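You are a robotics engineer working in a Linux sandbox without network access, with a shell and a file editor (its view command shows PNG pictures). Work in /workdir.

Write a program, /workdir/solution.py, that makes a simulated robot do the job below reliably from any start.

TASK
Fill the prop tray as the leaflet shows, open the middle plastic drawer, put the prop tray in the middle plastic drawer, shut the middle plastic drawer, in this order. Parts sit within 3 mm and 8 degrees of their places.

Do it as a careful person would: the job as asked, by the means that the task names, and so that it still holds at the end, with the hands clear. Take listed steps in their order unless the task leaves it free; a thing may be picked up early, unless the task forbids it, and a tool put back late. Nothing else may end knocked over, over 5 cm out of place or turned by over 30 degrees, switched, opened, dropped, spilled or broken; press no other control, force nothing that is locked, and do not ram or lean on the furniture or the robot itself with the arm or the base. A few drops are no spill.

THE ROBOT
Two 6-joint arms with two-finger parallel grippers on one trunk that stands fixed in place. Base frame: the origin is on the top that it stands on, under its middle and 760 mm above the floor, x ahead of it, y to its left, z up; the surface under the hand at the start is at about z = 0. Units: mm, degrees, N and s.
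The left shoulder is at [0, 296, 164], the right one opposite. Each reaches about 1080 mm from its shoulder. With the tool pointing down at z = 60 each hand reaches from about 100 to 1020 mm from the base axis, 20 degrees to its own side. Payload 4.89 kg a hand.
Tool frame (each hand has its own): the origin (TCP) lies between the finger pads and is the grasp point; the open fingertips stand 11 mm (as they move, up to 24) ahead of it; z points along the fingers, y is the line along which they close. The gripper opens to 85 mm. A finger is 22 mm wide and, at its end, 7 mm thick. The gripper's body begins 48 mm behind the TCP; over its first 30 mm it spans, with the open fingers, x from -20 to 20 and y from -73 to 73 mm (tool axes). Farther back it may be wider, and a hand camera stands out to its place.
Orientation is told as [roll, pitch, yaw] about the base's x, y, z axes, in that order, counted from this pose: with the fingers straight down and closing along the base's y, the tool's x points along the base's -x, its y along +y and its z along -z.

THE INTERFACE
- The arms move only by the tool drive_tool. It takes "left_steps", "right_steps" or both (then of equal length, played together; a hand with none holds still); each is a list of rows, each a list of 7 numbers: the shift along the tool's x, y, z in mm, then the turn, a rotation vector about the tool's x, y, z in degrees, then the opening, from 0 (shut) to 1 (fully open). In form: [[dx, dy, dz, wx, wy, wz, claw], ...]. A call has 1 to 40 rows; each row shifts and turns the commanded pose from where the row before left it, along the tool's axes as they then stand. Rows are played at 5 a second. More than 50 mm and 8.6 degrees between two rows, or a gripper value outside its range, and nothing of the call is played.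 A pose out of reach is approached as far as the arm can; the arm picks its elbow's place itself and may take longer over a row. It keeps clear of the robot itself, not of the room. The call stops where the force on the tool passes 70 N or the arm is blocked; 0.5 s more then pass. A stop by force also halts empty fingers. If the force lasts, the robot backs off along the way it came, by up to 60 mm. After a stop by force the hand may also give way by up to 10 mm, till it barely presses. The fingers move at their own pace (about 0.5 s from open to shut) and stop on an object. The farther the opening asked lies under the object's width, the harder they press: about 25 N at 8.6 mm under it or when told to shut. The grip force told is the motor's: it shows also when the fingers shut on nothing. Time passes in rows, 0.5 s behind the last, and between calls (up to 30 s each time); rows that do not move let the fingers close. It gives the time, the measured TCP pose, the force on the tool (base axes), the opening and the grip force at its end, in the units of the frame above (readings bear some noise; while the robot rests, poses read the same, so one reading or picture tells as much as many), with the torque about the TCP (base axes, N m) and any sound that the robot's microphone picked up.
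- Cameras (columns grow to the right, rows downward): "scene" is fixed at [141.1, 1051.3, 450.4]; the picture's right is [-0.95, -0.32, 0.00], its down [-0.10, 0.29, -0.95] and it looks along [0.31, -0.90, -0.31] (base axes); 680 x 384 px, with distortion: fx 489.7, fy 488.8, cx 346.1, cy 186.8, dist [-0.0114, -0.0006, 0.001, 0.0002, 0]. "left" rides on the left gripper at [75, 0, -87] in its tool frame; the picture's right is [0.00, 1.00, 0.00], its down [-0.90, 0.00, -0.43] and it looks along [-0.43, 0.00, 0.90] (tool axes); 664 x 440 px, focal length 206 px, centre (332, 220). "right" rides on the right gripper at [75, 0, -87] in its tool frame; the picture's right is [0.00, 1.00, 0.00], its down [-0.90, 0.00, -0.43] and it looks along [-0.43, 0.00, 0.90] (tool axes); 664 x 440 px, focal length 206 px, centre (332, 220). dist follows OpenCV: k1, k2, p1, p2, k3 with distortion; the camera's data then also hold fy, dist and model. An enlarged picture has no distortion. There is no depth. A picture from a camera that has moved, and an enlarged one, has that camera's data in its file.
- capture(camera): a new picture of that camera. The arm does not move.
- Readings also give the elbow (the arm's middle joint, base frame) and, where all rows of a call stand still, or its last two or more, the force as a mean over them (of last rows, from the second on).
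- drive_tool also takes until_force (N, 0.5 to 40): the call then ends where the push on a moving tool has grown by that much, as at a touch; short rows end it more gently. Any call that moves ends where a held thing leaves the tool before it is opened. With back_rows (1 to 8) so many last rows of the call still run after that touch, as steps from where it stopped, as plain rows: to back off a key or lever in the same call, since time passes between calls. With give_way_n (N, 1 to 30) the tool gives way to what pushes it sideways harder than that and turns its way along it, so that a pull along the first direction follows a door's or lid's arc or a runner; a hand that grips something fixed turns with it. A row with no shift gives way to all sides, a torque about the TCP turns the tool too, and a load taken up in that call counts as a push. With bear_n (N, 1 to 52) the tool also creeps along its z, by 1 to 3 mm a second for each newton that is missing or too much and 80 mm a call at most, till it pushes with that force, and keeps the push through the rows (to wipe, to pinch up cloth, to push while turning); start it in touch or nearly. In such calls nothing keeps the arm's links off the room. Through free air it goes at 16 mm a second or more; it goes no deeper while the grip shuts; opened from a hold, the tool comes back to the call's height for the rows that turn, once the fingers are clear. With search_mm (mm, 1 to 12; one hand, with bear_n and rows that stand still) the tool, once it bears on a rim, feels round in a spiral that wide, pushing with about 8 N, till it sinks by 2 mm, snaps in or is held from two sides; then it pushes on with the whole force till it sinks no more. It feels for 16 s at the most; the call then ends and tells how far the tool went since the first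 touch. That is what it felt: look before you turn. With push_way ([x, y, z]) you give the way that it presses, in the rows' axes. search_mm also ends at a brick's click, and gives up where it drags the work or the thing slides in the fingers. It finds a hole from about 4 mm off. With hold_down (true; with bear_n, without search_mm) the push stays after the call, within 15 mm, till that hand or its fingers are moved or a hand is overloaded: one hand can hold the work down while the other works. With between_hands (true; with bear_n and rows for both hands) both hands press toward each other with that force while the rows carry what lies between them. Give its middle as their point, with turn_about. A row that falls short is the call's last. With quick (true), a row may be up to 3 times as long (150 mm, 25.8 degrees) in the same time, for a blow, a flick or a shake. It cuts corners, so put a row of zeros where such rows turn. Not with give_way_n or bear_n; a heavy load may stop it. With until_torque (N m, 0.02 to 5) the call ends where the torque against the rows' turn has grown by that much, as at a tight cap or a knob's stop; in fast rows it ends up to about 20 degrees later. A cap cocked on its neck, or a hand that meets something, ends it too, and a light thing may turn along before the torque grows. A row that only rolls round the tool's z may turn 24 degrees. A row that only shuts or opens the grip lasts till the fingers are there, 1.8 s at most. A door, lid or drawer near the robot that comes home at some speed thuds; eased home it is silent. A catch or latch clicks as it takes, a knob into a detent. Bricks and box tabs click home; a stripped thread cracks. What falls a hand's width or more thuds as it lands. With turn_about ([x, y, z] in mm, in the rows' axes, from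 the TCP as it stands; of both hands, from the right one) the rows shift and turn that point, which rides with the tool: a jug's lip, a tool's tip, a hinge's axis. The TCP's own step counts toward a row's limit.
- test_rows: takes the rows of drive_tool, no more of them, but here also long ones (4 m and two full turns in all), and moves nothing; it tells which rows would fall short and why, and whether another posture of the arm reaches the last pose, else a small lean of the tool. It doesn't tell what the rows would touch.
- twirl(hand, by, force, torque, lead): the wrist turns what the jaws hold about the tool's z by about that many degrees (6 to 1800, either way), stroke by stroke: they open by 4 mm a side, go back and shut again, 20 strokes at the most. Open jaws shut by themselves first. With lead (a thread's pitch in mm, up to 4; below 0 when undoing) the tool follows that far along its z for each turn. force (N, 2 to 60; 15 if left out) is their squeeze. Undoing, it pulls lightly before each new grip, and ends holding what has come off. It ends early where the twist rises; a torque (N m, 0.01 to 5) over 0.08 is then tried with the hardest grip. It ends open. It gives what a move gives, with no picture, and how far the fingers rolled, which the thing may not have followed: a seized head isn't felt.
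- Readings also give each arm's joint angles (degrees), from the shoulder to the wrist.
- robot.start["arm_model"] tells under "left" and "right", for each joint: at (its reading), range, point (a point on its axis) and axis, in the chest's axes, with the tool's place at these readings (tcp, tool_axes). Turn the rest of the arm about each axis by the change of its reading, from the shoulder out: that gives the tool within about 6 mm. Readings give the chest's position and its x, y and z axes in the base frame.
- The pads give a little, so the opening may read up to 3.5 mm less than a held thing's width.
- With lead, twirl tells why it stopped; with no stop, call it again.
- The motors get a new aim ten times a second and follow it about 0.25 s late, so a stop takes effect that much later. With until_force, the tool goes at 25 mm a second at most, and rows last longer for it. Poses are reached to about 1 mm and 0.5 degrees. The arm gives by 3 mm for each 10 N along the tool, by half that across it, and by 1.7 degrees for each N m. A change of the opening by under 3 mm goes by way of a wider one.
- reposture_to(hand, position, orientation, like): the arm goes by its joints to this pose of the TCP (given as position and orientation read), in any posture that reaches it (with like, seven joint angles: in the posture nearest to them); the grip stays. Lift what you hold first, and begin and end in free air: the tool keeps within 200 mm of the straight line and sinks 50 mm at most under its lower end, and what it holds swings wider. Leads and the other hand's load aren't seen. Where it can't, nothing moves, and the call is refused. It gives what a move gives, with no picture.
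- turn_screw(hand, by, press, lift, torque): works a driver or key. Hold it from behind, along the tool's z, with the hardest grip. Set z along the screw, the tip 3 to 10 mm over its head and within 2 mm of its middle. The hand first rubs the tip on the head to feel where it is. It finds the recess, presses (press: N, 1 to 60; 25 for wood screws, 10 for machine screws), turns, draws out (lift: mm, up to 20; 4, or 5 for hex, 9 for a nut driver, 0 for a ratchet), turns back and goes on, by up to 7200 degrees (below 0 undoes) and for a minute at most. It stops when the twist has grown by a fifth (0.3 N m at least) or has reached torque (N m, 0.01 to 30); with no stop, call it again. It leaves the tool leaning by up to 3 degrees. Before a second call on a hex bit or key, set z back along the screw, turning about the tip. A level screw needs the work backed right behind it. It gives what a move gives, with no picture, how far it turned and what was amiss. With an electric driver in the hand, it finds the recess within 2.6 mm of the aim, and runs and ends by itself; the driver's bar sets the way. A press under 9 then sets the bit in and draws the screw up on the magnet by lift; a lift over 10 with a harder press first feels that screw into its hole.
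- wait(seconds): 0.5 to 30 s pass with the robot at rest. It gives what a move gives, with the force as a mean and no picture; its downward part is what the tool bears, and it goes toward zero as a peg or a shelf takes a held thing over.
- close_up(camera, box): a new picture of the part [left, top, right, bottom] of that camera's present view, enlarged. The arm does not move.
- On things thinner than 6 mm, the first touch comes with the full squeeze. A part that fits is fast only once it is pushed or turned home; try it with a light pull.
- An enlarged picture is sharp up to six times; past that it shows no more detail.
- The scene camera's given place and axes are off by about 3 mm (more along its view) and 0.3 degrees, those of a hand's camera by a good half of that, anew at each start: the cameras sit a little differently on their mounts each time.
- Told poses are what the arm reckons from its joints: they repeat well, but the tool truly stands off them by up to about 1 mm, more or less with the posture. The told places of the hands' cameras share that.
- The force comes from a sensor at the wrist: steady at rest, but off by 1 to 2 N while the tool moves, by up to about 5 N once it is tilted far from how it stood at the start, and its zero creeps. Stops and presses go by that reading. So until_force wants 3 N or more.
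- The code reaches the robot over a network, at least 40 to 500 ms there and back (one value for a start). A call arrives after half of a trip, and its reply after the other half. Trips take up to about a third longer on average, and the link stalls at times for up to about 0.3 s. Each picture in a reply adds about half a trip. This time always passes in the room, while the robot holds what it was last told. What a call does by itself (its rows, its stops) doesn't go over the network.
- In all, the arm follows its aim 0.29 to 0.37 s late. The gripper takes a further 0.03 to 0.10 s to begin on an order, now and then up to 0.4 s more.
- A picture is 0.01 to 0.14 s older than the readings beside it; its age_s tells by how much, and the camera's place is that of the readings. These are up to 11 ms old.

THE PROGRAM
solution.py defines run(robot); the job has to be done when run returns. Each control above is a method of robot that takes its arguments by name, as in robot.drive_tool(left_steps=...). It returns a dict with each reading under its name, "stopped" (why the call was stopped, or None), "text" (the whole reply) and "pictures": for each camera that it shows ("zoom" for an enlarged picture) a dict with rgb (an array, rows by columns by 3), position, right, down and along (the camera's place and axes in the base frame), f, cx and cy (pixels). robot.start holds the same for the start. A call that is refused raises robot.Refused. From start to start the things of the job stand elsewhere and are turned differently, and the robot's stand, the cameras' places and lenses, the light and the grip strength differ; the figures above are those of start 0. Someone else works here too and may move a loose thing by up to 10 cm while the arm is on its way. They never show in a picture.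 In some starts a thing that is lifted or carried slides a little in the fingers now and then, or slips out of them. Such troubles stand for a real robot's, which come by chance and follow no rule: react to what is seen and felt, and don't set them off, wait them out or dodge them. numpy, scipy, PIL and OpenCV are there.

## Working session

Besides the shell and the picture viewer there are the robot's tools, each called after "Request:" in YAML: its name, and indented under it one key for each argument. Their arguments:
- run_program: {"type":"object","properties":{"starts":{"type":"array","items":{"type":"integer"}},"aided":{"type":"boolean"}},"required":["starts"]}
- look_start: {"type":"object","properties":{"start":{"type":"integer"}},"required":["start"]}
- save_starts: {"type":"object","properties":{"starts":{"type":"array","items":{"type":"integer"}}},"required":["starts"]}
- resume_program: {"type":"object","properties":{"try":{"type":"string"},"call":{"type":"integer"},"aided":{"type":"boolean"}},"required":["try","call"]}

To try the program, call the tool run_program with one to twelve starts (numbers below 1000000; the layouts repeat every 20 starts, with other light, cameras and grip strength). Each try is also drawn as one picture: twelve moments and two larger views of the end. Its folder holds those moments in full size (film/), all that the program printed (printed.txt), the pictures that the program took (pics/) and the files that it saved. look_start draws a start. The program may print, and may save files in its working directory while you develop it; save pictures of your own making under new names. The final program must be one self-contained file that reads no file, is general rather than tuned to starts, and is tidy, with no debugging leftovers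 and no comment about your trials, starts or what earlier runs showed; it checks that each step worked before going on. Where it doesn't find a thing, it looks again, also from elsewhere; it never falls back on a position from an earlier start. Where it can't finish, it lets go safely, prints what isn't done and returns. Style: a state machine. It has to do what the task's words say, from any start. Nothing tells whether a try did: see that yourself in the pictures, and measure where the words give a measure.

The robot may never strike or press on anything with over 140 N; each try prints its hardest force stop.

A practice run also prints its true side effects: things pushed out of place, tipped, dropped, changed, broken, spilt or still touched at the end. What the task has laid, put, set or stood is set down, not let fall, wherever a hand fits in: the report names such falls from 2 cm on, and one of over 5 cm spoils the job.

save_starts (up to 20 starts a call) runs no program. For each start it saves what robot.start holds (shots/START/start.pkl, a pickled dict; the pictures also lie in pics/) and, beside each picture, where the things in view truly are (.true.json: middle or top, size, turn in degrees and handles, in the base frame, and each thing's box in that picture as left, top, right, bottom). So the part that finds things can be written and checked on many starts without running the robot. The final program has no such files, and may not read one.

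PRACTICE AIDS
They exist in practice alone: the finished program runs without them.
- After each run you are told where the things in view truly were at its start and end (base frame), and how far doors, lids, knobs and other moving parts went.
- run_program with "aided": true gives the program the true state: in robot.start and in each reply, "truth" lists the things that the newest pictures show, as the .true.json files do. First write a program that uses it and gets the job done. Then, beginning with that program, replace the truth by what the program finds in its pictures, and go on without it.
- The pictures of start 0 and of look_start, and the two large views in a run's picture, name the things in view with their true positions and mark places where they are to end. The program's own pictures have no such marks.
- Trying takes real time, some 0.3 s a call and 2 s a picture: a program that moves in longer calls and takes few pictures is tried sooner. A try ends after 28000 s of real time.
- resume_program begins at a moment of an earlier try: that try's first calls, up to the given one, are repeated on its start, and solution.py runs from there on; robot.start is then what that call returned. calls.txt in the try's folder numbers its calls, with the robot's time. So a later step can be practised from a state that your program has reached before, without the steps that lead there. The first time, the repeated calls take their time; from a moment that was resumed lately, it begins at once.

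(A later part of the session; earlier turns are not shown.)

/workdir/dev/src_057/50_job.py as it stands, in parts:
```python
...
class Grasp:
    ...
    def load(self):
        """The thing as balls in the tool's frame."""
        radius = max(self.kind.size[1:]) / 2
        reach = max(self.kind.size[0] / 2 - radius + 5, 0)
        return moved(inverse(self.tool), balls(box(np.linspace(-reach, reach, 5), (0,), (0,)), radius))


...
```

View /workdir/v/a.png

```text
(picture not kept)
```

```bash
cd /workdir && sed -n 520,1040p src/50_job.py
```

```text
        thing = self.sight(kind, grasp.thing)
        if thing is not None and max(apart(thing, grasp.thing), askew(thing, grasp.thing)) > 8:
            self.stray = kind, thing
            return State.PICK
        self.missed.append(grasp.thing @ grasp.tool)
        self.lost[self.place], self.stray = grasp.thing[:3, 3], None
        if thing is None:
            raise Trouble(f"the {kind.name} is not where it was")
        pose = thing @ grasp.tool
        rig.opening[hand] = grasp.gap
        self.expect_free(rig.move(hand, backed_off(pose, 90), 3))
        if kind.size[2] < 5:
            felt = self.touch_down(pose)
            if felt > 5:
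                raise Trouble("something is in the way of the fingertips")
            thing = shift(z=felt + 0.3 + tip_reach(grasp.width) - tip_reach(grasp.gap)) @ thing
            rig.move(hand, thing @ grasp.tool)
        else:
            self.feel_to(pose)
        rig.grip(hand, 0)
        if not max(grasp.width - 6, 1.5) < rig.gap(hand) < grasp.width + (2.2 if min(kind.size) < 20 else 5):
            raise Trouble(f"the fingers did not close on the {kind.name}")
        self.grasp = replace(grasp, thing=thing, tool=inverse(thing) @ rig.pose(hand))
        self.missed.pop()
        del self.lost[self.place]
        self.expect_free(rig.move(hand, shift(z=12) @ pose, 6))
        self.expect_free(rig.move(hand, backed_off(shift(z=12) @ pose, 110)))
        self.expect_held()
        if grasp.direct and self.is_due():
            return State.PLACE
        return State.HAND_OVER if kind.size[2] < 5 else State.SET_ASIDE

    def tool_in_part(self):
        """Look how the part sits in the fingers now.  Returns the tool's pose in its frame."""
        rig, kind, tool = self.rig, self.grasp.kind, self.grasp.tool
        view = rig.look(self.hand, bounds(kind, rig.pose(self.hand) @ inverse(tool), 12))
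        thing = view.tool @ inverse(tool)
        if kind in DIVIDERS:
            fit = max((fit_outline([view], kind.hulls, "redness", thing @ shift(x), (10, 0.3, 0, 0, 0, 0.3), 5,
                                   within=0.6) for x in (0, 9, -9, 18, -18)), key=lambda fit: min(fit.support, 0.85))
        else:
            fit = fit_part([view], kind, thing, (4, 1, 1, 0, 1, 4))
            if fit.support > 0.6 and abs((fit.pose - thing)[2, 3]) > 4.5:
                return inverse(fit.pose) @ view.tool
            fit = fit_part([view], kind, thing, (4, 1, 0, 0, 0, 4))
        print("   held", kind.name, np.round([*(inverse(thing) @ fit.pose)[:3, 3], *rotation_of(inverse(thing) @ fit.pose), fit.support, fit.seen], 2))
        slide = inverse(thing) @ fit.pose if fit.support > 0.5 else np.eye(4)
        along = tool[:3, 0] @ slide[:3, 3]
        if kind not in DIVIDERS and abs(along) < 2:  # hardly more than the picture is sure of
            along *= 0.4
        return inverse(shift(*along * tool[:3, 0]) @ turn(z=yaw_of(slide))) @ tool

    def put_in_place(self):
        grasp, kind, rig, hand, scene = self.grasp, self.grasp.kind, self.rig, self.hand, self.scene
        way = self.way_to_tray(grasp, rig.aim[hand])
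        if way is None:
            raise Trouble(f"no way to the tray with the {kind.name}")
        route, place = way
        self.expect_free(rig.follow(hand, route))
        self.locate_tray([bounds(kind, rig.pose(hand) @ inverse(grasp.tool), 3)])
        self.expect_free(rig.move(hand, shift(z=62) @ scene.tray @ place @ grasp.tool))
        self.expect_held()
        tool = self.tool_in_part()
        if kind in DIVIDERS:
            self.slot_in(scene.tray @ place, tool)
        else:
            pose = scene.tray @ shift(y=self.place.offset) @ place @ shift(-kind.settle) @ tool
            pose = self.clear_of_dividers(pose, rig.gap(hand) + 3.3)
            self.come_down(pose, (26, 9))
            self.set_down(pose)
        scene.filled[self.place] = np.eye(4)
        return State.INSPECT

    def clear_of_dividers(self, pose, gap):
        """The pose, raised until the sloping backs of fingers that are so far apart keep off the dividers."""
        lowest = self.scene.tray[2, 3] + 24.8 - 1.27 * max(0, (CELL_WIDTH - gap) / 2 - 8.2)
        return shift(z=max(0, lowest + tip_reach(self.place.kind.width) - pose[2, 3])) @ pose

    def slot_in(self, target, tool):
        """Dip one end of a divider into its slot, slide it against the wall, level it and push it home."""
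        rig, hand = self.rig, self.hand
        way = np.sign(tool[0, 0])
        corner = shift(way * self.grasp.kind.size[0] / 2, 0, -10)
        dip = way * np.degrees(7 / self.grasp.kind.size[0])

        def pose(back, height, lean, aside=0.0):
            return target @ corner @ shift(-way * back, aside, height) @ turn(y=lean) @ inverse(corner) @ tool

        self.come_down(pose(2, 0, dip), (45, 33))
        for aside in (0, 1.3, -1.3):
            self.feel_to(pose(2, 24, dip, aside), force=10)
            if not rig.move(hand, pose(2, 15, dip, aside), 2, until_force=4):
                break
        else:
            raise Trouble("the divider does not find its slot")
        self.expect_free(rig.move(hand, pose(0.7, 14.7, dip, aside), 1))
        self.expect_free(rig.move(hand, pose(-0.5, 14.4, dip, aside), 1))
        self.feel_to(pose(-0.8, 8, dip, aside), 1.5, 5)
        rig.move(hand, pose(-0.3, -2, 0, aside), 1.2, until_force=6)
        depth = (rig.pose(hand) - pose(0, 0, 0))[2, 3]
        print("   depth", round(depth, 2), aside)
        if depth > 8:
            raise Trouble("the divider does not go into its slots")
        self.let_go(10)
        if abs(depth) > 1.2:  # it may have slid in the fingers
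            top = target @ tips_on(self.place.kind, tool)
            rig.grip(hand, 0)
            depth = self.touch_down(top, 8)
            print("   tamped", round(depth, 2))
            self.expect_free(rig.move(hand, shift(z=50) @ top))
            if depth > 1.5:
                self.lost[self.place] = target[:3, 3]
                raise Trouble("the divider does not go home")

    def lift_in_cell(self, pose):
        """Grip a toy over the dividers and lift it a little.  Returns the pose in which it was gripped."""
        pose = self.clear_of_dividers(pose, CELL_WIDTH)
        self.bring(self.hand, shift(z=62) @ pose, self.place.kind.width + 6)
        self.come_down(pose, (26, 0))
        self.rig.grip(self.hand, self.place.kind.width - 5)
        self.expect_free(self.rig.move(self.hand, shift(z=4) @ pose, 2))
        return pose

    def adjust(self):
        """Take hold of a toy that lies off its place, and shift it there."""
        self.nudges[self.place] += 1
        target, miss = self.scene.tray @ self.place.pose, self.scene.filled[self.place]
        tool = self.handier(target, tool_on(self.place.kind, 0))
        print("   adjust", self.place.kind.name, np.round([*miss[:2, 3], yaw_of(miss)], 1))
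        if self.place.kind is BAR:
            self.drag(target @ miss @ tips_on(BAR, tool), target @ tips_on(BAR, tool))
        else:
            start = self.lift_in_cell(target @ miss @ tool)
            end = at_height(target @ shift(y=self.place.offset) @ tool, start[2, 3])
            self.come_down(end, (4,))
            self.set_down(end)
        return State.INSPECT

    def roll_back(self):
        """With the fingertips on its top, roll a round toy back to its place."""
        kind, target = self.place.kind, self.scene.tray @ self.place.pose
        self.nudges[self.place] += 1
        start = self.handier(target, self.scene.filled[self.place] @ tips_on(kind, tool_on(kind, 90)))
        self.drag(target @ start, target @ shift(y=-2 * start[1, 3]) @ start)
        return State.INSPECT

    # ---- the drawer

    def drawer_tool(self, point, reach, gap, twists):
        """A hand that can go with this point of the drawer all the way, and its pose with the drawer shut."""
        options = []
        for hand in HANDS:
            room = self.free_room(hand, gap, without=("handle", "drawer"))
            for slope, skew, twist in itertools.product((20, 30, 40, 50), range(-40, 41, 10), twists):
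                tool = point @ turn(y=slope) @ turn(z=skew) @ turn(y=-90) @ DOWN @ turn(z=twist) @ shift(z=-reach)
                least = min(room.clearance(self.scene.cabinet @ shift(-out) @ tool @ shift(z=-back))
                            for out, back in ((5, 0), (0, 40), (70, 0), (140, 0), (TRAVEL, 0), (TRAVEL, 40)))
                if least > 4:
                    options.append((2 * slope + abs(skew) - min(least, 20), hand, tool))
        if not options:
            raise Trouble("the drawer is out of reach")
        return min(options, key=lambda option: option[0])[1:]

    def open_drawer(self):
        rig = self.rig
        self.locate_cabinet()
        hand, tool = self.drawer_tool(PULL_POINT, 17, 38, (90, -90))
        start = self.scene.cabinet @ shift(-self.scene.drawer_out) @ tool
        self.bring(hand, start @ shift(z=-40), 38)
        self.feel_to(start)
        rig.grip(hand, 0)
        stopped = "the fingers did not close on the drawer's handle alone"
        if 3 < rig.gap(hand) < 15:
            stopped = rig.glide(hand, [self.scene.cabinet @ shift(-TRAVEL, 0, -0.5) @ tool], 5, until_force=15)
            self.scene.drawer_out = self.scene.pulled_out(rig.pose(hand) @ inverse(tool))
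        rig.grip(hand, 38)
        self.expect_free(rig.move(hand, rig.aim[hand] @ shift(z=-40)) or stopped)
        return State.STOW

    def locate_drawer(self):
        """Look into the open drawer.  Returns where it stands."""
        drawer = self.scene.cabinet @ shift(-self.scene.drawer_out)
        self.hover(apply(drawer, [(35, 0, 330)]), yaw_of(drawer) + np.array([0, 30, -30]))
        fit = fit_outline([self.rig.look(self.hand)], (DRAWER_RIM, HANDLE), "pale", drawer, reach=20,
                          hidden=[apply(self.scene.cabinet, box((-25, 330), (-135, 135), (0, 287)))])
        print("   drawer", np.round([*(inverse(drawer) @ fit.pose)[:2, 3], yaw_of(inverse(drawer) @ fit.pose), fit.support], 2))
        seen = fit.support > 0.5
        self.scene.drawer_out = self.scene.pulled_out(fit.pose) if seen else self.handle_out()
        if self.scene.drawer_out < TRAVEL - 10 or not seen:
            raise Trouble("the drawer is not open")
        return fit.pose

    def handle_out(self):
        """How far the middle handle stands out from the others, seen from straight over them."""
        self.locate_cabinet()
        cabinet, expected = self.scene.cabinet, self.scene.drawer_out
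        view = self.rig.look(self.hand, apply(cabinet, box((-expected - 50, 20), (-60, 60), (176,))))
        outs = np.arange(-10, expected + 40, 0.25)
        lines = apply(cabinet, box(HANDLE[:, 0].min() - outs, (-4, 0, 4), (176,))).reshape(len(outs), 3, 3)
        plastic = np.median(view.sample(view.paint("pale"), view.project(lines)), axis=1) > 0.5
        print("   handle out", outs[plastic.argmin()])
        return max(0.0, outs[plastic.argmin()])

    def stow(self):
        """Carry the tray into the drawer, if possible with the toys that roll at the front, within reach."""
        rig, scene, drawer = self.rig, self.scene, self.locate_drawer()
        body = balls(box(np.linspace(-92, 92, 7), np.linspace(-74, 74, 6), (15, 40)), 15)
        for spin, hand in itertools.product((90, -90), (self.hand, OTHER[self.hand])):
            tool = tool_on_tab(spin)
            end = drawer @ TRAY_STOWED @ turn(z=-spin)
            above = shift(*-28 * drawer[:2, 0], 85) @ end
            lookout = self.over_tray(lean_and_twist(scene.tray @ tool)[1])
            room = self.free_room(hand, 6, load=moved(inverse(tool), body))
            route = room.route(shift(z=20) @ scene.tray @ tool, above @ tool)
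            if (route and self.can_bring(hand, lookout)
                    and self.free_room(hand, 22, without=("drawer",)).allows([scene.tray @ tool, end @ tool], 3)):
                break
        else:
            raise Trouble("no hand can take the tray to the drawer")
        if self.grip_tray(hand, tool):
            self.carry_tray([shift(z=20) @ rig.aim[hand], *route], end)
        return State.INSPECT

    def grip_tray(self, hand, tool):
        """Look at the tray and take it by its tab, unless it has been moved.  Returns whether it is held."""
        rig, scene, planned = self.rig, self.scene, self.scene.tray
        self.bring(hand, self.over_tray(lean_and_twist(planned @ tool)[1]))
        self.locate_tray()
        if amiss(inverse(planned) @ scene.tray, 4, 2):
            return False
        rig.opening[hand], pose = 20, scene.tray @ tool
        self.expect_free(rig.move(hand, shift(z=40) @ pose, 12))
        self.come_down(pose, (15, 0))
        rig.grip(hand, 0)
        if not 3 < rig.gap(hand) < 10:
            raise Trouble("the fingers did not close on the tray's tab")
        return True

    def carry_tray(self, route, end):
        """Take the tray along a route and set it down at the end pose, or back where it stood if it meets something."""
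        rig, scene, hand = self.rig, self.scene, self.hand
        tool = inverse(scene.tray) @ rig.pose(hand)
        stopped = rig.glide(hand, route, 5)
        if not stopped:
            carried = rig.pose(hand) @ inverse(tool)
            fit = fit_tray([rig.look(hand)], carried, self.tall_toys(carried), (0.5, 3, 8, 3, 0, 0.5))
            print("   carried", np.round([*(inverse(carried) @ fit.pose)[:3, 3], *rotation_of(inverse(carried) @ fit.pose), fit.support, fit.seen], 2))
            if fit.support > 0.7:
                tool = inverse(fit.pose) @ rig.pose(hand)
            route.append(shift(z=72) @ end @ tool)
            stopped = rig.glide(hand, [route[-1], shift(z=18) @ end @ tool], 5, until_force=5)
        if stopped and rig.holds(hand):
            rig.glide(hand, route[np.argmin([apart(pose, rig.pose(hand)) for pose in route])::-1], 5)
        elif length((rig.pose(hand) - end @ tool)[:2, 3]) < 35:
            scene.tray, self.stowed = end, True
        if rig.holds(hand):
            rig.move(hand, shift(z=-5) @ scene.tray @ tool, 1, until_force=4)
        print("   stowed", (inverse(end @ tool) @ rig.pose(hand))[:3, 3])
        self.let_go(12)
        self.expect_free(stopped)

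    def shut_drawer(self):
        """Push the drawer home with shut fingers, so slowly that nothing in it rolls."""
        rig = self.rig
        hand, tool = self.drawer_tool(PUSH_POINT, tip_reach(0), 0, (0, 90, -90, 180))
        self.bring(hand, self.scene.cabinet @ shift(-self.scene.drawer_out) @ tool @ shift(z=-40), 0)
        tries = min(self.visits[State.SHUT], 3)
        for out, step in ((max(self.scene.drawer_out - 8, 14), 2), (14, 4), (-0.5 - 1.5 * tries, 1)):
            stopped = rig.glide(hand, [self.scene.cabinet @ shift(-out) @ tool], step, until_force=8)
            if stopped:
                break
        self.scene.drawer_out = self.scene.pulled_out(rig.pose(hand) @ inverse(tool))
        print("   pushed", (inverse(self.scene.cabinet) @ rig.pose(hand) @ inverse(tool))[:3, 3])
        self.expect_free(rig.move(hand, rig.pose(hand) @ shift(z=-50)))
        self.scene.drawer_out = self.handle_out()
        if self.scene.drawer_out > 0.3 + tries:
            raise Trouble("the drawer is not shut")
        self.shut = True
        return State.WITHDRAW

    # ---- when things go wrong, and the end

    def recover(self):
        """Get the hand clear, and choose where to take up the job again."""
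        rig, hand = self.rig, self.hand
        if self.grasp is not None:
            if rig.holds(hand):
                self.expect_free(rig.move(hand, backed_off(rig.pose(hand), 110), 6))
                return State.SET_ASIDE
            self.lost[self.place], self.grasp = rig.pose(hand)[:3, 3], None
        self.stray = None
        rig.grip(hand, max(rig.gap(hand) + 4, 8))
        back = rig.pose(hand) @ shift(z=-40 * (rig.pose(hand)[2, 3] < 250))
        rig.glide(hand, [back, at_height(back, max(back[2, 3], 100))], until_force=15)
        self.turn_wrist(hand, False)
        if self.stowed:
            return State.SHUT if self.visits[State.SHUT] or self.visits[State.RECOVER] > 2 else State.INSPECT
        return State.INSPECT if self.lost and self.failed not in (State.SURVEY, State.INSPECT) else State.SURVEY

    def search(self):
        """Look from three sides for a part that has fallen or lies amiss; by the cabinet, look under it."""
        scene, kind, views = self.scene, self.place.kind, []
        spot = shift(*self.lost.pop(self.place)[:2])
        twist = lean_and_twist(self.rig.pose(self.hand))[1]
        for side in (-1, 0, 1):
            if scene.under_cabinet(apply(spot, upright((0, 40)))):
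                self.bring_camera([spot @ turn(z=yaw_of(scene.cabinet) + side * skew) @ sloped(slope) @ shift(z=-220)
                                   for slope in (35, 45) for skew in (30, 15, 0)])
            else:
                bearing = spot @ turn(z=40 * self.visits[State.SEARCH] + 120 * side)
                self.hover(apply(bearing, box((70,), (0,), (200, 290, 380))),
                           twist + np.array([0, 60, -60, 120, -120, 180]))
            views.append(self.rig.look(self.hand, apply(spot, upright((0, 170)))))
        rack = fit_outline(views, RACK_BODY, "wood", scene.rack, reach=12)
        print("   rack", np.round([*(rack.pose - scene.rack)[:2, 3], rack.support, rack.seen], 2))
        if rack.support > 0.5 and rack.seen > 0.3:
            scene.move_rack(rack.pose)
        parts = [*scene.settled_parts(), *((kind, apply(pose, kind.body)) for pose in scene.spares)]
        screens = [*scene.screens(), *(hull for other, hull in parts if other.paint == kind.paint)]
        self.stray = find_stray(views, kind, spot[:3, 3], scene.tray, screens,
                                [apply(scene.tray, TAB_BODY), *(hull for _, hull in parts)])
        for view in scene.views:
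            view.open &= ~view.cover([upright((0, 150))], spot)
        scene.views = scene.views[:8] + scene.views[8:][-9:] + views
        if self.stray is None:
            return State.SURVEY
        target = scene.tray @ self.place.pose
        miss = inverse(target) @ nearest_turn(*self.stray, target)
        if (self.stray[0] is not kind or abs(miss[2, 3]) > 3 or miss[2, 2] < 0.99
                or amiss(miss, *((2, 2) if kind in DIVIDERS else (15, 25)))):
            return State.PICK
        scene.filled[self.place], self.stray = miss, None
        return self.go_on()

    def draw_out(self):
        """Pinch the end of a part under the cabinet and draw it forward.  Flatter fingers get deeper under it."""
        rig, (kind, thing), cabinet = self.rig, self.stray, self.scene.cabinet
        self.lost[self.place] = thing[:3, 3]
        x, y, _ = np.array(kind.size) / 2
        edge, corners = (apply(inverse(cabinet) @ thing, frame((-x, x), (-y, y), 0, count)) for count in (60, 2))
        end = np.sort(corners[:, 0])[1]
        slope, depth, pull = (22.5, min(end + 10, 33), 40) if end > 10 else (43, min(end + 14, 15), 70)
        if end > depth:
            raise Trouble(f"the {kind.name} lies too far under the cabinet")
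        sides = edge[edge[:, 0] < depth + 3, 1]
        gap, tips = min(np.ptp(sides) + 7, FULL_GAP), cabinet @ shift(depth, sides.min() + np.ptp(sides) / 2, 10)
        pose, steep = (tips @ sloped(angle) @ shift(z=-tip_reach(gap)) for angle in (slope, 43))
        out = shift(*-pull * cabinet[:3, 0])
        above = shift(z=70) @ out @ pose @ shift(z=-40)
        hand = max(HANDS, key=lambda hand: self.free_room(hand, gap).clearance(out @ steep))
        print("   draw", hand, slope, round(end, 1), round(gap))
        self.turn_wrist(hand, slope < 40)
        self.bring(hand, above, gap)
        self.come_down(out @ pose, (10, 5))
        rig.move(hand, shift(z=-4) @ out @ pose, 0.3, until_force=4)
        pose = at_height(pose, rig.pose(hand)[2, 3] + slope / 25)
        rig.move(hand, shift(z=2) @ out @ pose)
        self.feel_to(shift(*UP - 8 * cabinet[:3, 0]) @ pose, 2, 10)
        rig.move(hand, pose, 0.6, until_force=8)
        print("   short by", (inverse(cabinet) @ (pose - rig.pose(hand)))[:3, 3])
        if apart(pose, rig.pose(hand)) > max(2, depth - end - 4):
            raise Trouble(f"the fingers do not get round the {kind.name}")
        rig.grip(hand, kind.width - 4)
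        rig.move(hand, shift(z=2) @ out @ pose, 2, until_force=15)
        self.lost[self.place] = (thing + rig.pose(hand) - pose)[:3, 3]
        rig.grip(hand, gap)
        self.feel_to(above, force=10)
        self.turn_wrist(hand, False)
        return State.SEARCH

    def slide_clear(self):
        """Slide a flat part to where the fingers can get round it."""
        (kind, thing), scene = self.stray, self.scene
        self.lost[self.place], self.stray = thing[:3, 3], None
        fittings, (x, y, _) = scene.fittings(), np.array(kind.size) / 2
        edge = balls(frame((-x, x), (-y, y), 0, 13), 0)
        tries = self.visits[State.SLIDE_CLEAR]  # each try presses elsewhere, and every fourth makes room instead
        presses = itertools.product((0, 0.6, -0.6), np.roll((0, 0.4, -0.4, 0.8, -0.8), 1 - tries), (0, 180, 90, 270))
        tools = [tips_on(kind, flat(along * x, across * y, spin) @ DOWN) for across, along, spin in presses]
        distances = (5, 10, 20, 35, 55, 80, 110) if tries % 4 else ()
        for far, bearing in itertools.product(distances, yaw_of(thing) + np.arange(0, 360, 30)):
            way = [thing, *straight(thing, shift(*apply(turn(z=bearing), (far, 0, 0))) @ thing, 5)]
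            if (leeway(fittings, edge, way) < min(leeway(fittings, edge, way[:1]), 1) - 1
                    or scene.crowding(apply(way[-1], edge[:, :3]), bounds(kind, thing, 4)) > 2
                    or not any(cost < 190 for cost, _ in self.grasps(kind, way[-1]))):
                continue
            for tool, hand in itertools.product(tools, (self.hand, OTHER[self.hand])):
                poses = [pose @ tool for pose in way]
                if (leeway(fittings, hand_balls(0), poses) > 1.5 and self.free_room(hand, 0).allows(poses)
                        and self.can_bring(hand, poses[0] @ shift(z=-60), 0)):
                    print("   slide", far, round(bearing), np.round(tool[:2, 3]))
                    self.hand = hand
                    self.drag(poses[0], poses[-1])
                    return State.INSPECT
        return self.make_room(kind, thing)

    def make_room(self, kind, thing):
        """Choose what has to give way to a part that can neither be gripped nor slid."""
        scene = self.scene
        if lies_over(scene.tray, thing[:3, 3], 106, 88):
            place = scene.in_the_way(kind, thing) or scene.in_the_way(kind, thing, DIVIDERS, 45)
            if place is not None:
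                toy = scene.in_the_way(place.kind, scene.tray @ place.pose) if place.kind in DIVIDERS else None
                self.place = toy or place
                return State.UNLOAD
        elif lies_over(scene.tray, thing[:3, 3], 135, 117):
            return State.MOVE_TRAY
        raise Trouble(f"the {kind.name} cannot be got at")

    def unload(self):
        """Take a part out of the tray again that leaves the fingers no room."""
        kind, thing = self.place.kind, self.scene.tray @ self.place.pose @ self.scene.filled[self.place]
        print("   unload", kind.name)
        if kind in DIVIDERS:
            del self.scene.filled[self.place]
            self.stray = kind, thing
            return State.PICK
        pose = self.lift_in_cell(thing @ self.handier(thing, tool_on(kind, 0)))
        del self.scene.filled[self.place]
        self.grasp = Grasp(self.hand, kind, thing, inverse(thing) @ pose, kind.width, kind.width + 6)
        self.rig.grip(self.hand, 0)
        self.expect_free(self.rig.move(self.hand, backed_off(pose, 110), 8))
        self.expect_held()
        return State.SET_ASIDE

    def move_tray(self):
        """Slide the tray a little way off what leaves the hand no room, or off a part that is wedged against it."""
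        rig, scene = self.rig, self.scene
        if self.stray:
            self.lost[self.place], self.stray = self.stray[1][:3, 3], None
        edge, tab = apply(scene.tray, frame((-106, 106), (-88, 88), 5, 20)), apply(scene.tray, TAB_BODY)
        ways = [shift(*apply(turn(z=bearing), (far, 0, 0))) for far in (12, 30) for bearing in range(0, 360, 20)]
        ways = [way for way in ways if scene.crowding(apply(way, edge), tab) < 3]
        if not ways:
            raise Trouble("the tray has no room to give way")
        if self.elbow_room(scene.tray) < CRAMPED:
            way = max(ways, key=lambda way: min(self.elbow_room(way @ scene.tray), 3 * CRAMPED))
        else:
            way = max(ways, key=lambda way: length((way @ scene.tray)[:2, 3] - self.lost[self.place][:2]))
        if self.grip_tray(self.hand, self.handier(scene.tray, tool_on_tab(90))):
            rig.glide(self.hand, [way @ rig.aim[self.hand]], 3, until_force=8)
            scene.tray = way @ scene.tray
            self.let_go(12)
        return State.INSPECT

    def meetings(self):
        """Poses in which one hand shows a toppled divider to the other, with the grasp in which that one takes it."""
        grasp, kind, taker = self.grasp, self.place.kind, OTHER[self.hand]
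        for x, y, yaw, flip, spin in itertools.product((400, 330, 470), (0, -80, 80), (0, 25, -25), (0, 180), (0, 180)):
            shown = flat(x, y, yaw + 90 - 90 * SIDE[self.hand], 150) @ turn(x=-45)
            pose, thing = shown @ turn(z=flip) @ grasp.tool, shown @ turn(x=90)
            held_at = (inverse(thing) @ pose)[0, 3]
            yield pose, Grasp(taker, kind, thing, tool_on(kind, spin, held_at - np.copysign(48, held_at)), 3, 24)

    def hand_over(self):
        """Pass a divider that is held by its edges to the other hand, which takes it by its faces."""
        rig, giver, load = self.rig, self.hand, self.grasp.load
        for pose, grasp in self.meetings():
            end, room = grasp.thing @ grasp.tool, self.room(grasp.hand, grasp.gap, other_at=pose)
            if (self.free_room(grasp.hand, grasp.gap).allows([end])
                    and self.room(giver, load=load).allows([pose, pose @ shift(z=-90)])
                    and self.room(giver, load=load).route(rig.aim[giver], pose)
                    and room.route(rig.aim[grasp.hand], end @ shift(z=-80))):
                break
        else:
            raise Trouble("the hands cannot meet")
        self.travel(giver, pose, load)
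        rig.grip(grasp.hand, grasp.gap)
        self.travel(grasp.hand, end @ shift(z=-80))
        stopped = rig.move(grasp.hand, end, 5, until_force=5)
        if not stopped:
            rig.grip(grasp.hand, 0)
        if rig.holds(grasp.hand) and rig.gap(grasp.hand) < 6:
            self.hand, self.grasp = grasp.hand, grasp
        idle = OTHER[self.hand]
        rig.grip(idle, 32)
        self.expect_free(rig.move(idle, rig.aim[idle] @ shift(z=-90), 10))
        self.park(idle)
        if self.hand == giver:
            raise Trouble("the other hand did not get the divider")
        return State.SET_ASIDE

    def set_aside(self):
        """Lay a part that is held awkwardly on a free spot, from where it can be taken properly."""
        grasp, kind = self.grasp, self.grasp.kind
        room = self.free_room(self.hand, grasp.width + 10, load=grasp.load)
        plain = [(self.free_room(hand, kind.width + 6), tool_on(kind, spin)) for hand in HANDS for spin in (0, 180)]
        proper = [hold for hold in plain if self.placings(*hold)] or plain
        spots = self.scene.free_spots(max(kind.size[0] / 2 + 15, 60), self.rig.pose(self.hand)[:3, 3],
                                      [*self.lost.values(), *(pose[:3, 3] for pose in self.missed)])
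        for spot, extra in itertools.product(spots, (0, 45, -45, 90, -90)):
            thing = flat(*spot[:2], yaw_of(grasp.thing) + extra, kind.size[2] / 2)
            pose = thing @ RIGHTING.get(kind, np.eye(4)) @ grasp.tool
            if (room.allows([pose, shift(z=75) @ pose], 25)
                    and any(other.allows([thing @ tool, shift(z=110) @ thing @ tool], 25) for other, tool in proper)
                    and room.route(self.rig.aim[self.hand], shift(z=75) @ pose)):
                self.travel(self.hand, shift(z=75) @ pose, grasp.load)
                self.missed.append(pose)
                self.come_down(pose, (30,))
                self.missed.pop()
                self.set_down(shift(z=-4) @ pose if kind in STRIPS else pose, 12)
                if kind is self.place.kind and self.is_due():
                    self.stray = kind, thing
                    return State.PICK
                self.lost[self.place] = spot
                return State.INSPECT
        raise Trouble(f"no free spot for the {kind.name}")

    def withdraw(self):
        """Put down what may still be held, and take the hands away."""
        if self.rig.holds(self.hand):
            self.rig.move(self.hand, at_height(self.rig.aim[self.hand], 20), 4, until_force=4)
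            self.let_go(8)
        for hand in (self.hand, OTHER[self.hand]):
            self.park(hand)
        return State.END


def run(robot):
    Job(robot).run()
```

```bash
cd /workdir && cat runs/057_start2008/pics/221_zoom.json; python3 - <<'EOF'
import json,numpy as np,cv2
from PIL import Image, ImageDraw
d='runs/057_start2008/pics/'
ns=['014_right','016_right','204_zoom','221_zoom','226_zoom','233_zoom']
xs=np.arange(330,730,1.0); ys=np.arange(-350,50,1.0)
X,Y=np.meshgrid(xs,ys[::-1]); P=np.stack([X,Y,np.full_like(X,5)],-1)
o=Image.new('RGB',(1200,800))
for i,n in enumerate(ns):
    j=json.load(open(d+n+'.json')); im=np.array(Image.open(d+n+'.png').convert('RGB'))
    q=P-np.array(j['position']); z=q@np.array(j['along'])
    u=j['cx']+j['f']*(q@np.array(j['right']))/z; v=j['cy']+j['f']*(q@np.array(j['down']))/z
    u[z<1]=-1
    r=Image.fromarray(cv2.remap(im,u.astype('f4'),v.astype('f4'),cv2.INTER_LINEAR)); dr=ImageDraw.Draw(r); dr.text((4,4),n,fill='white')
    for k in range(0,400,50):
        for l in range(0,400,50): dr.ellipse((k-1,l-1,k+1,l+1),fill='cyan')
    o.paste(r,(i%3*400,i//3*400))
o.save('v/a.png')
EOF
```

```text
{"position": [461.4, -67.4, 288.2], "right": [0.4846, -0.8747, 0.0018], "down": [-0.7903, -0.437, 0.4296], "along": [-0.375, -0.2096, -0.903], "f": 336.8, "cx": 317.3, "cy": 345.1, "age_s": 0.067}
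```

View /workdir/v/a.png

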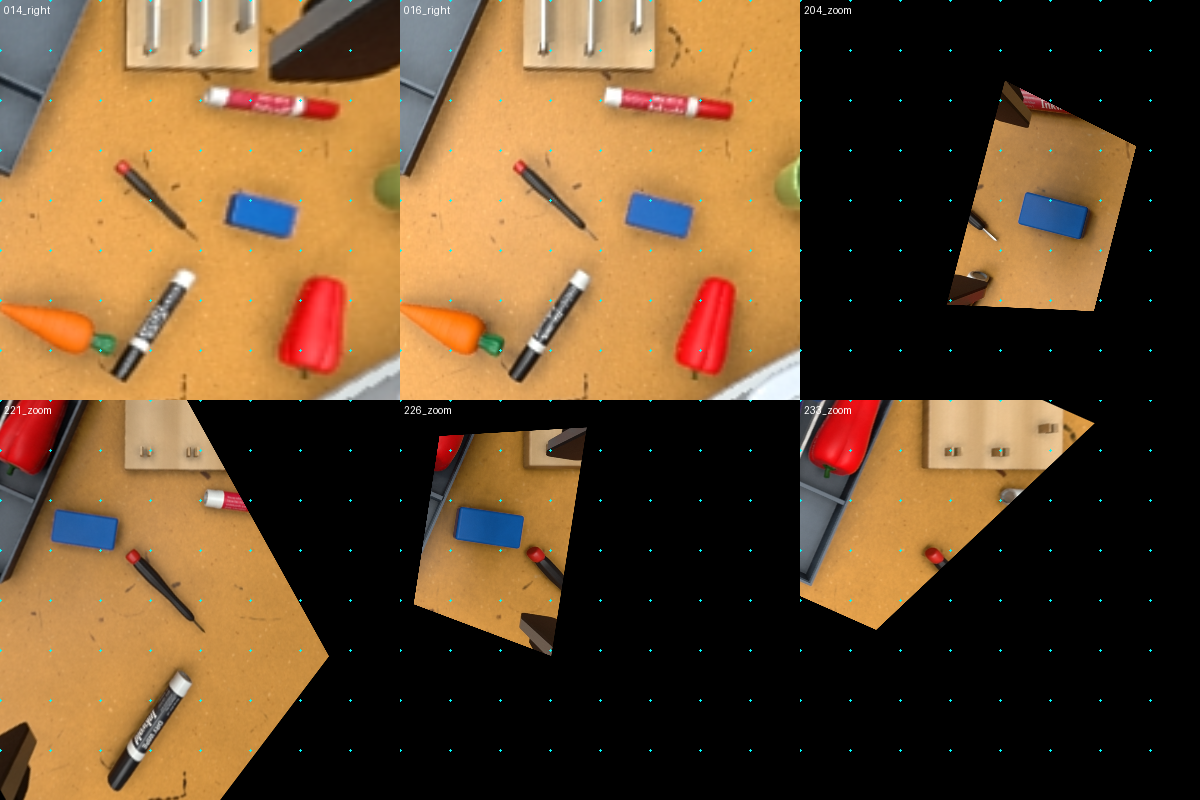

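```bash
cd /workdir
cmp solution.py dev/final_057.py && echo same
```

```text
same
```

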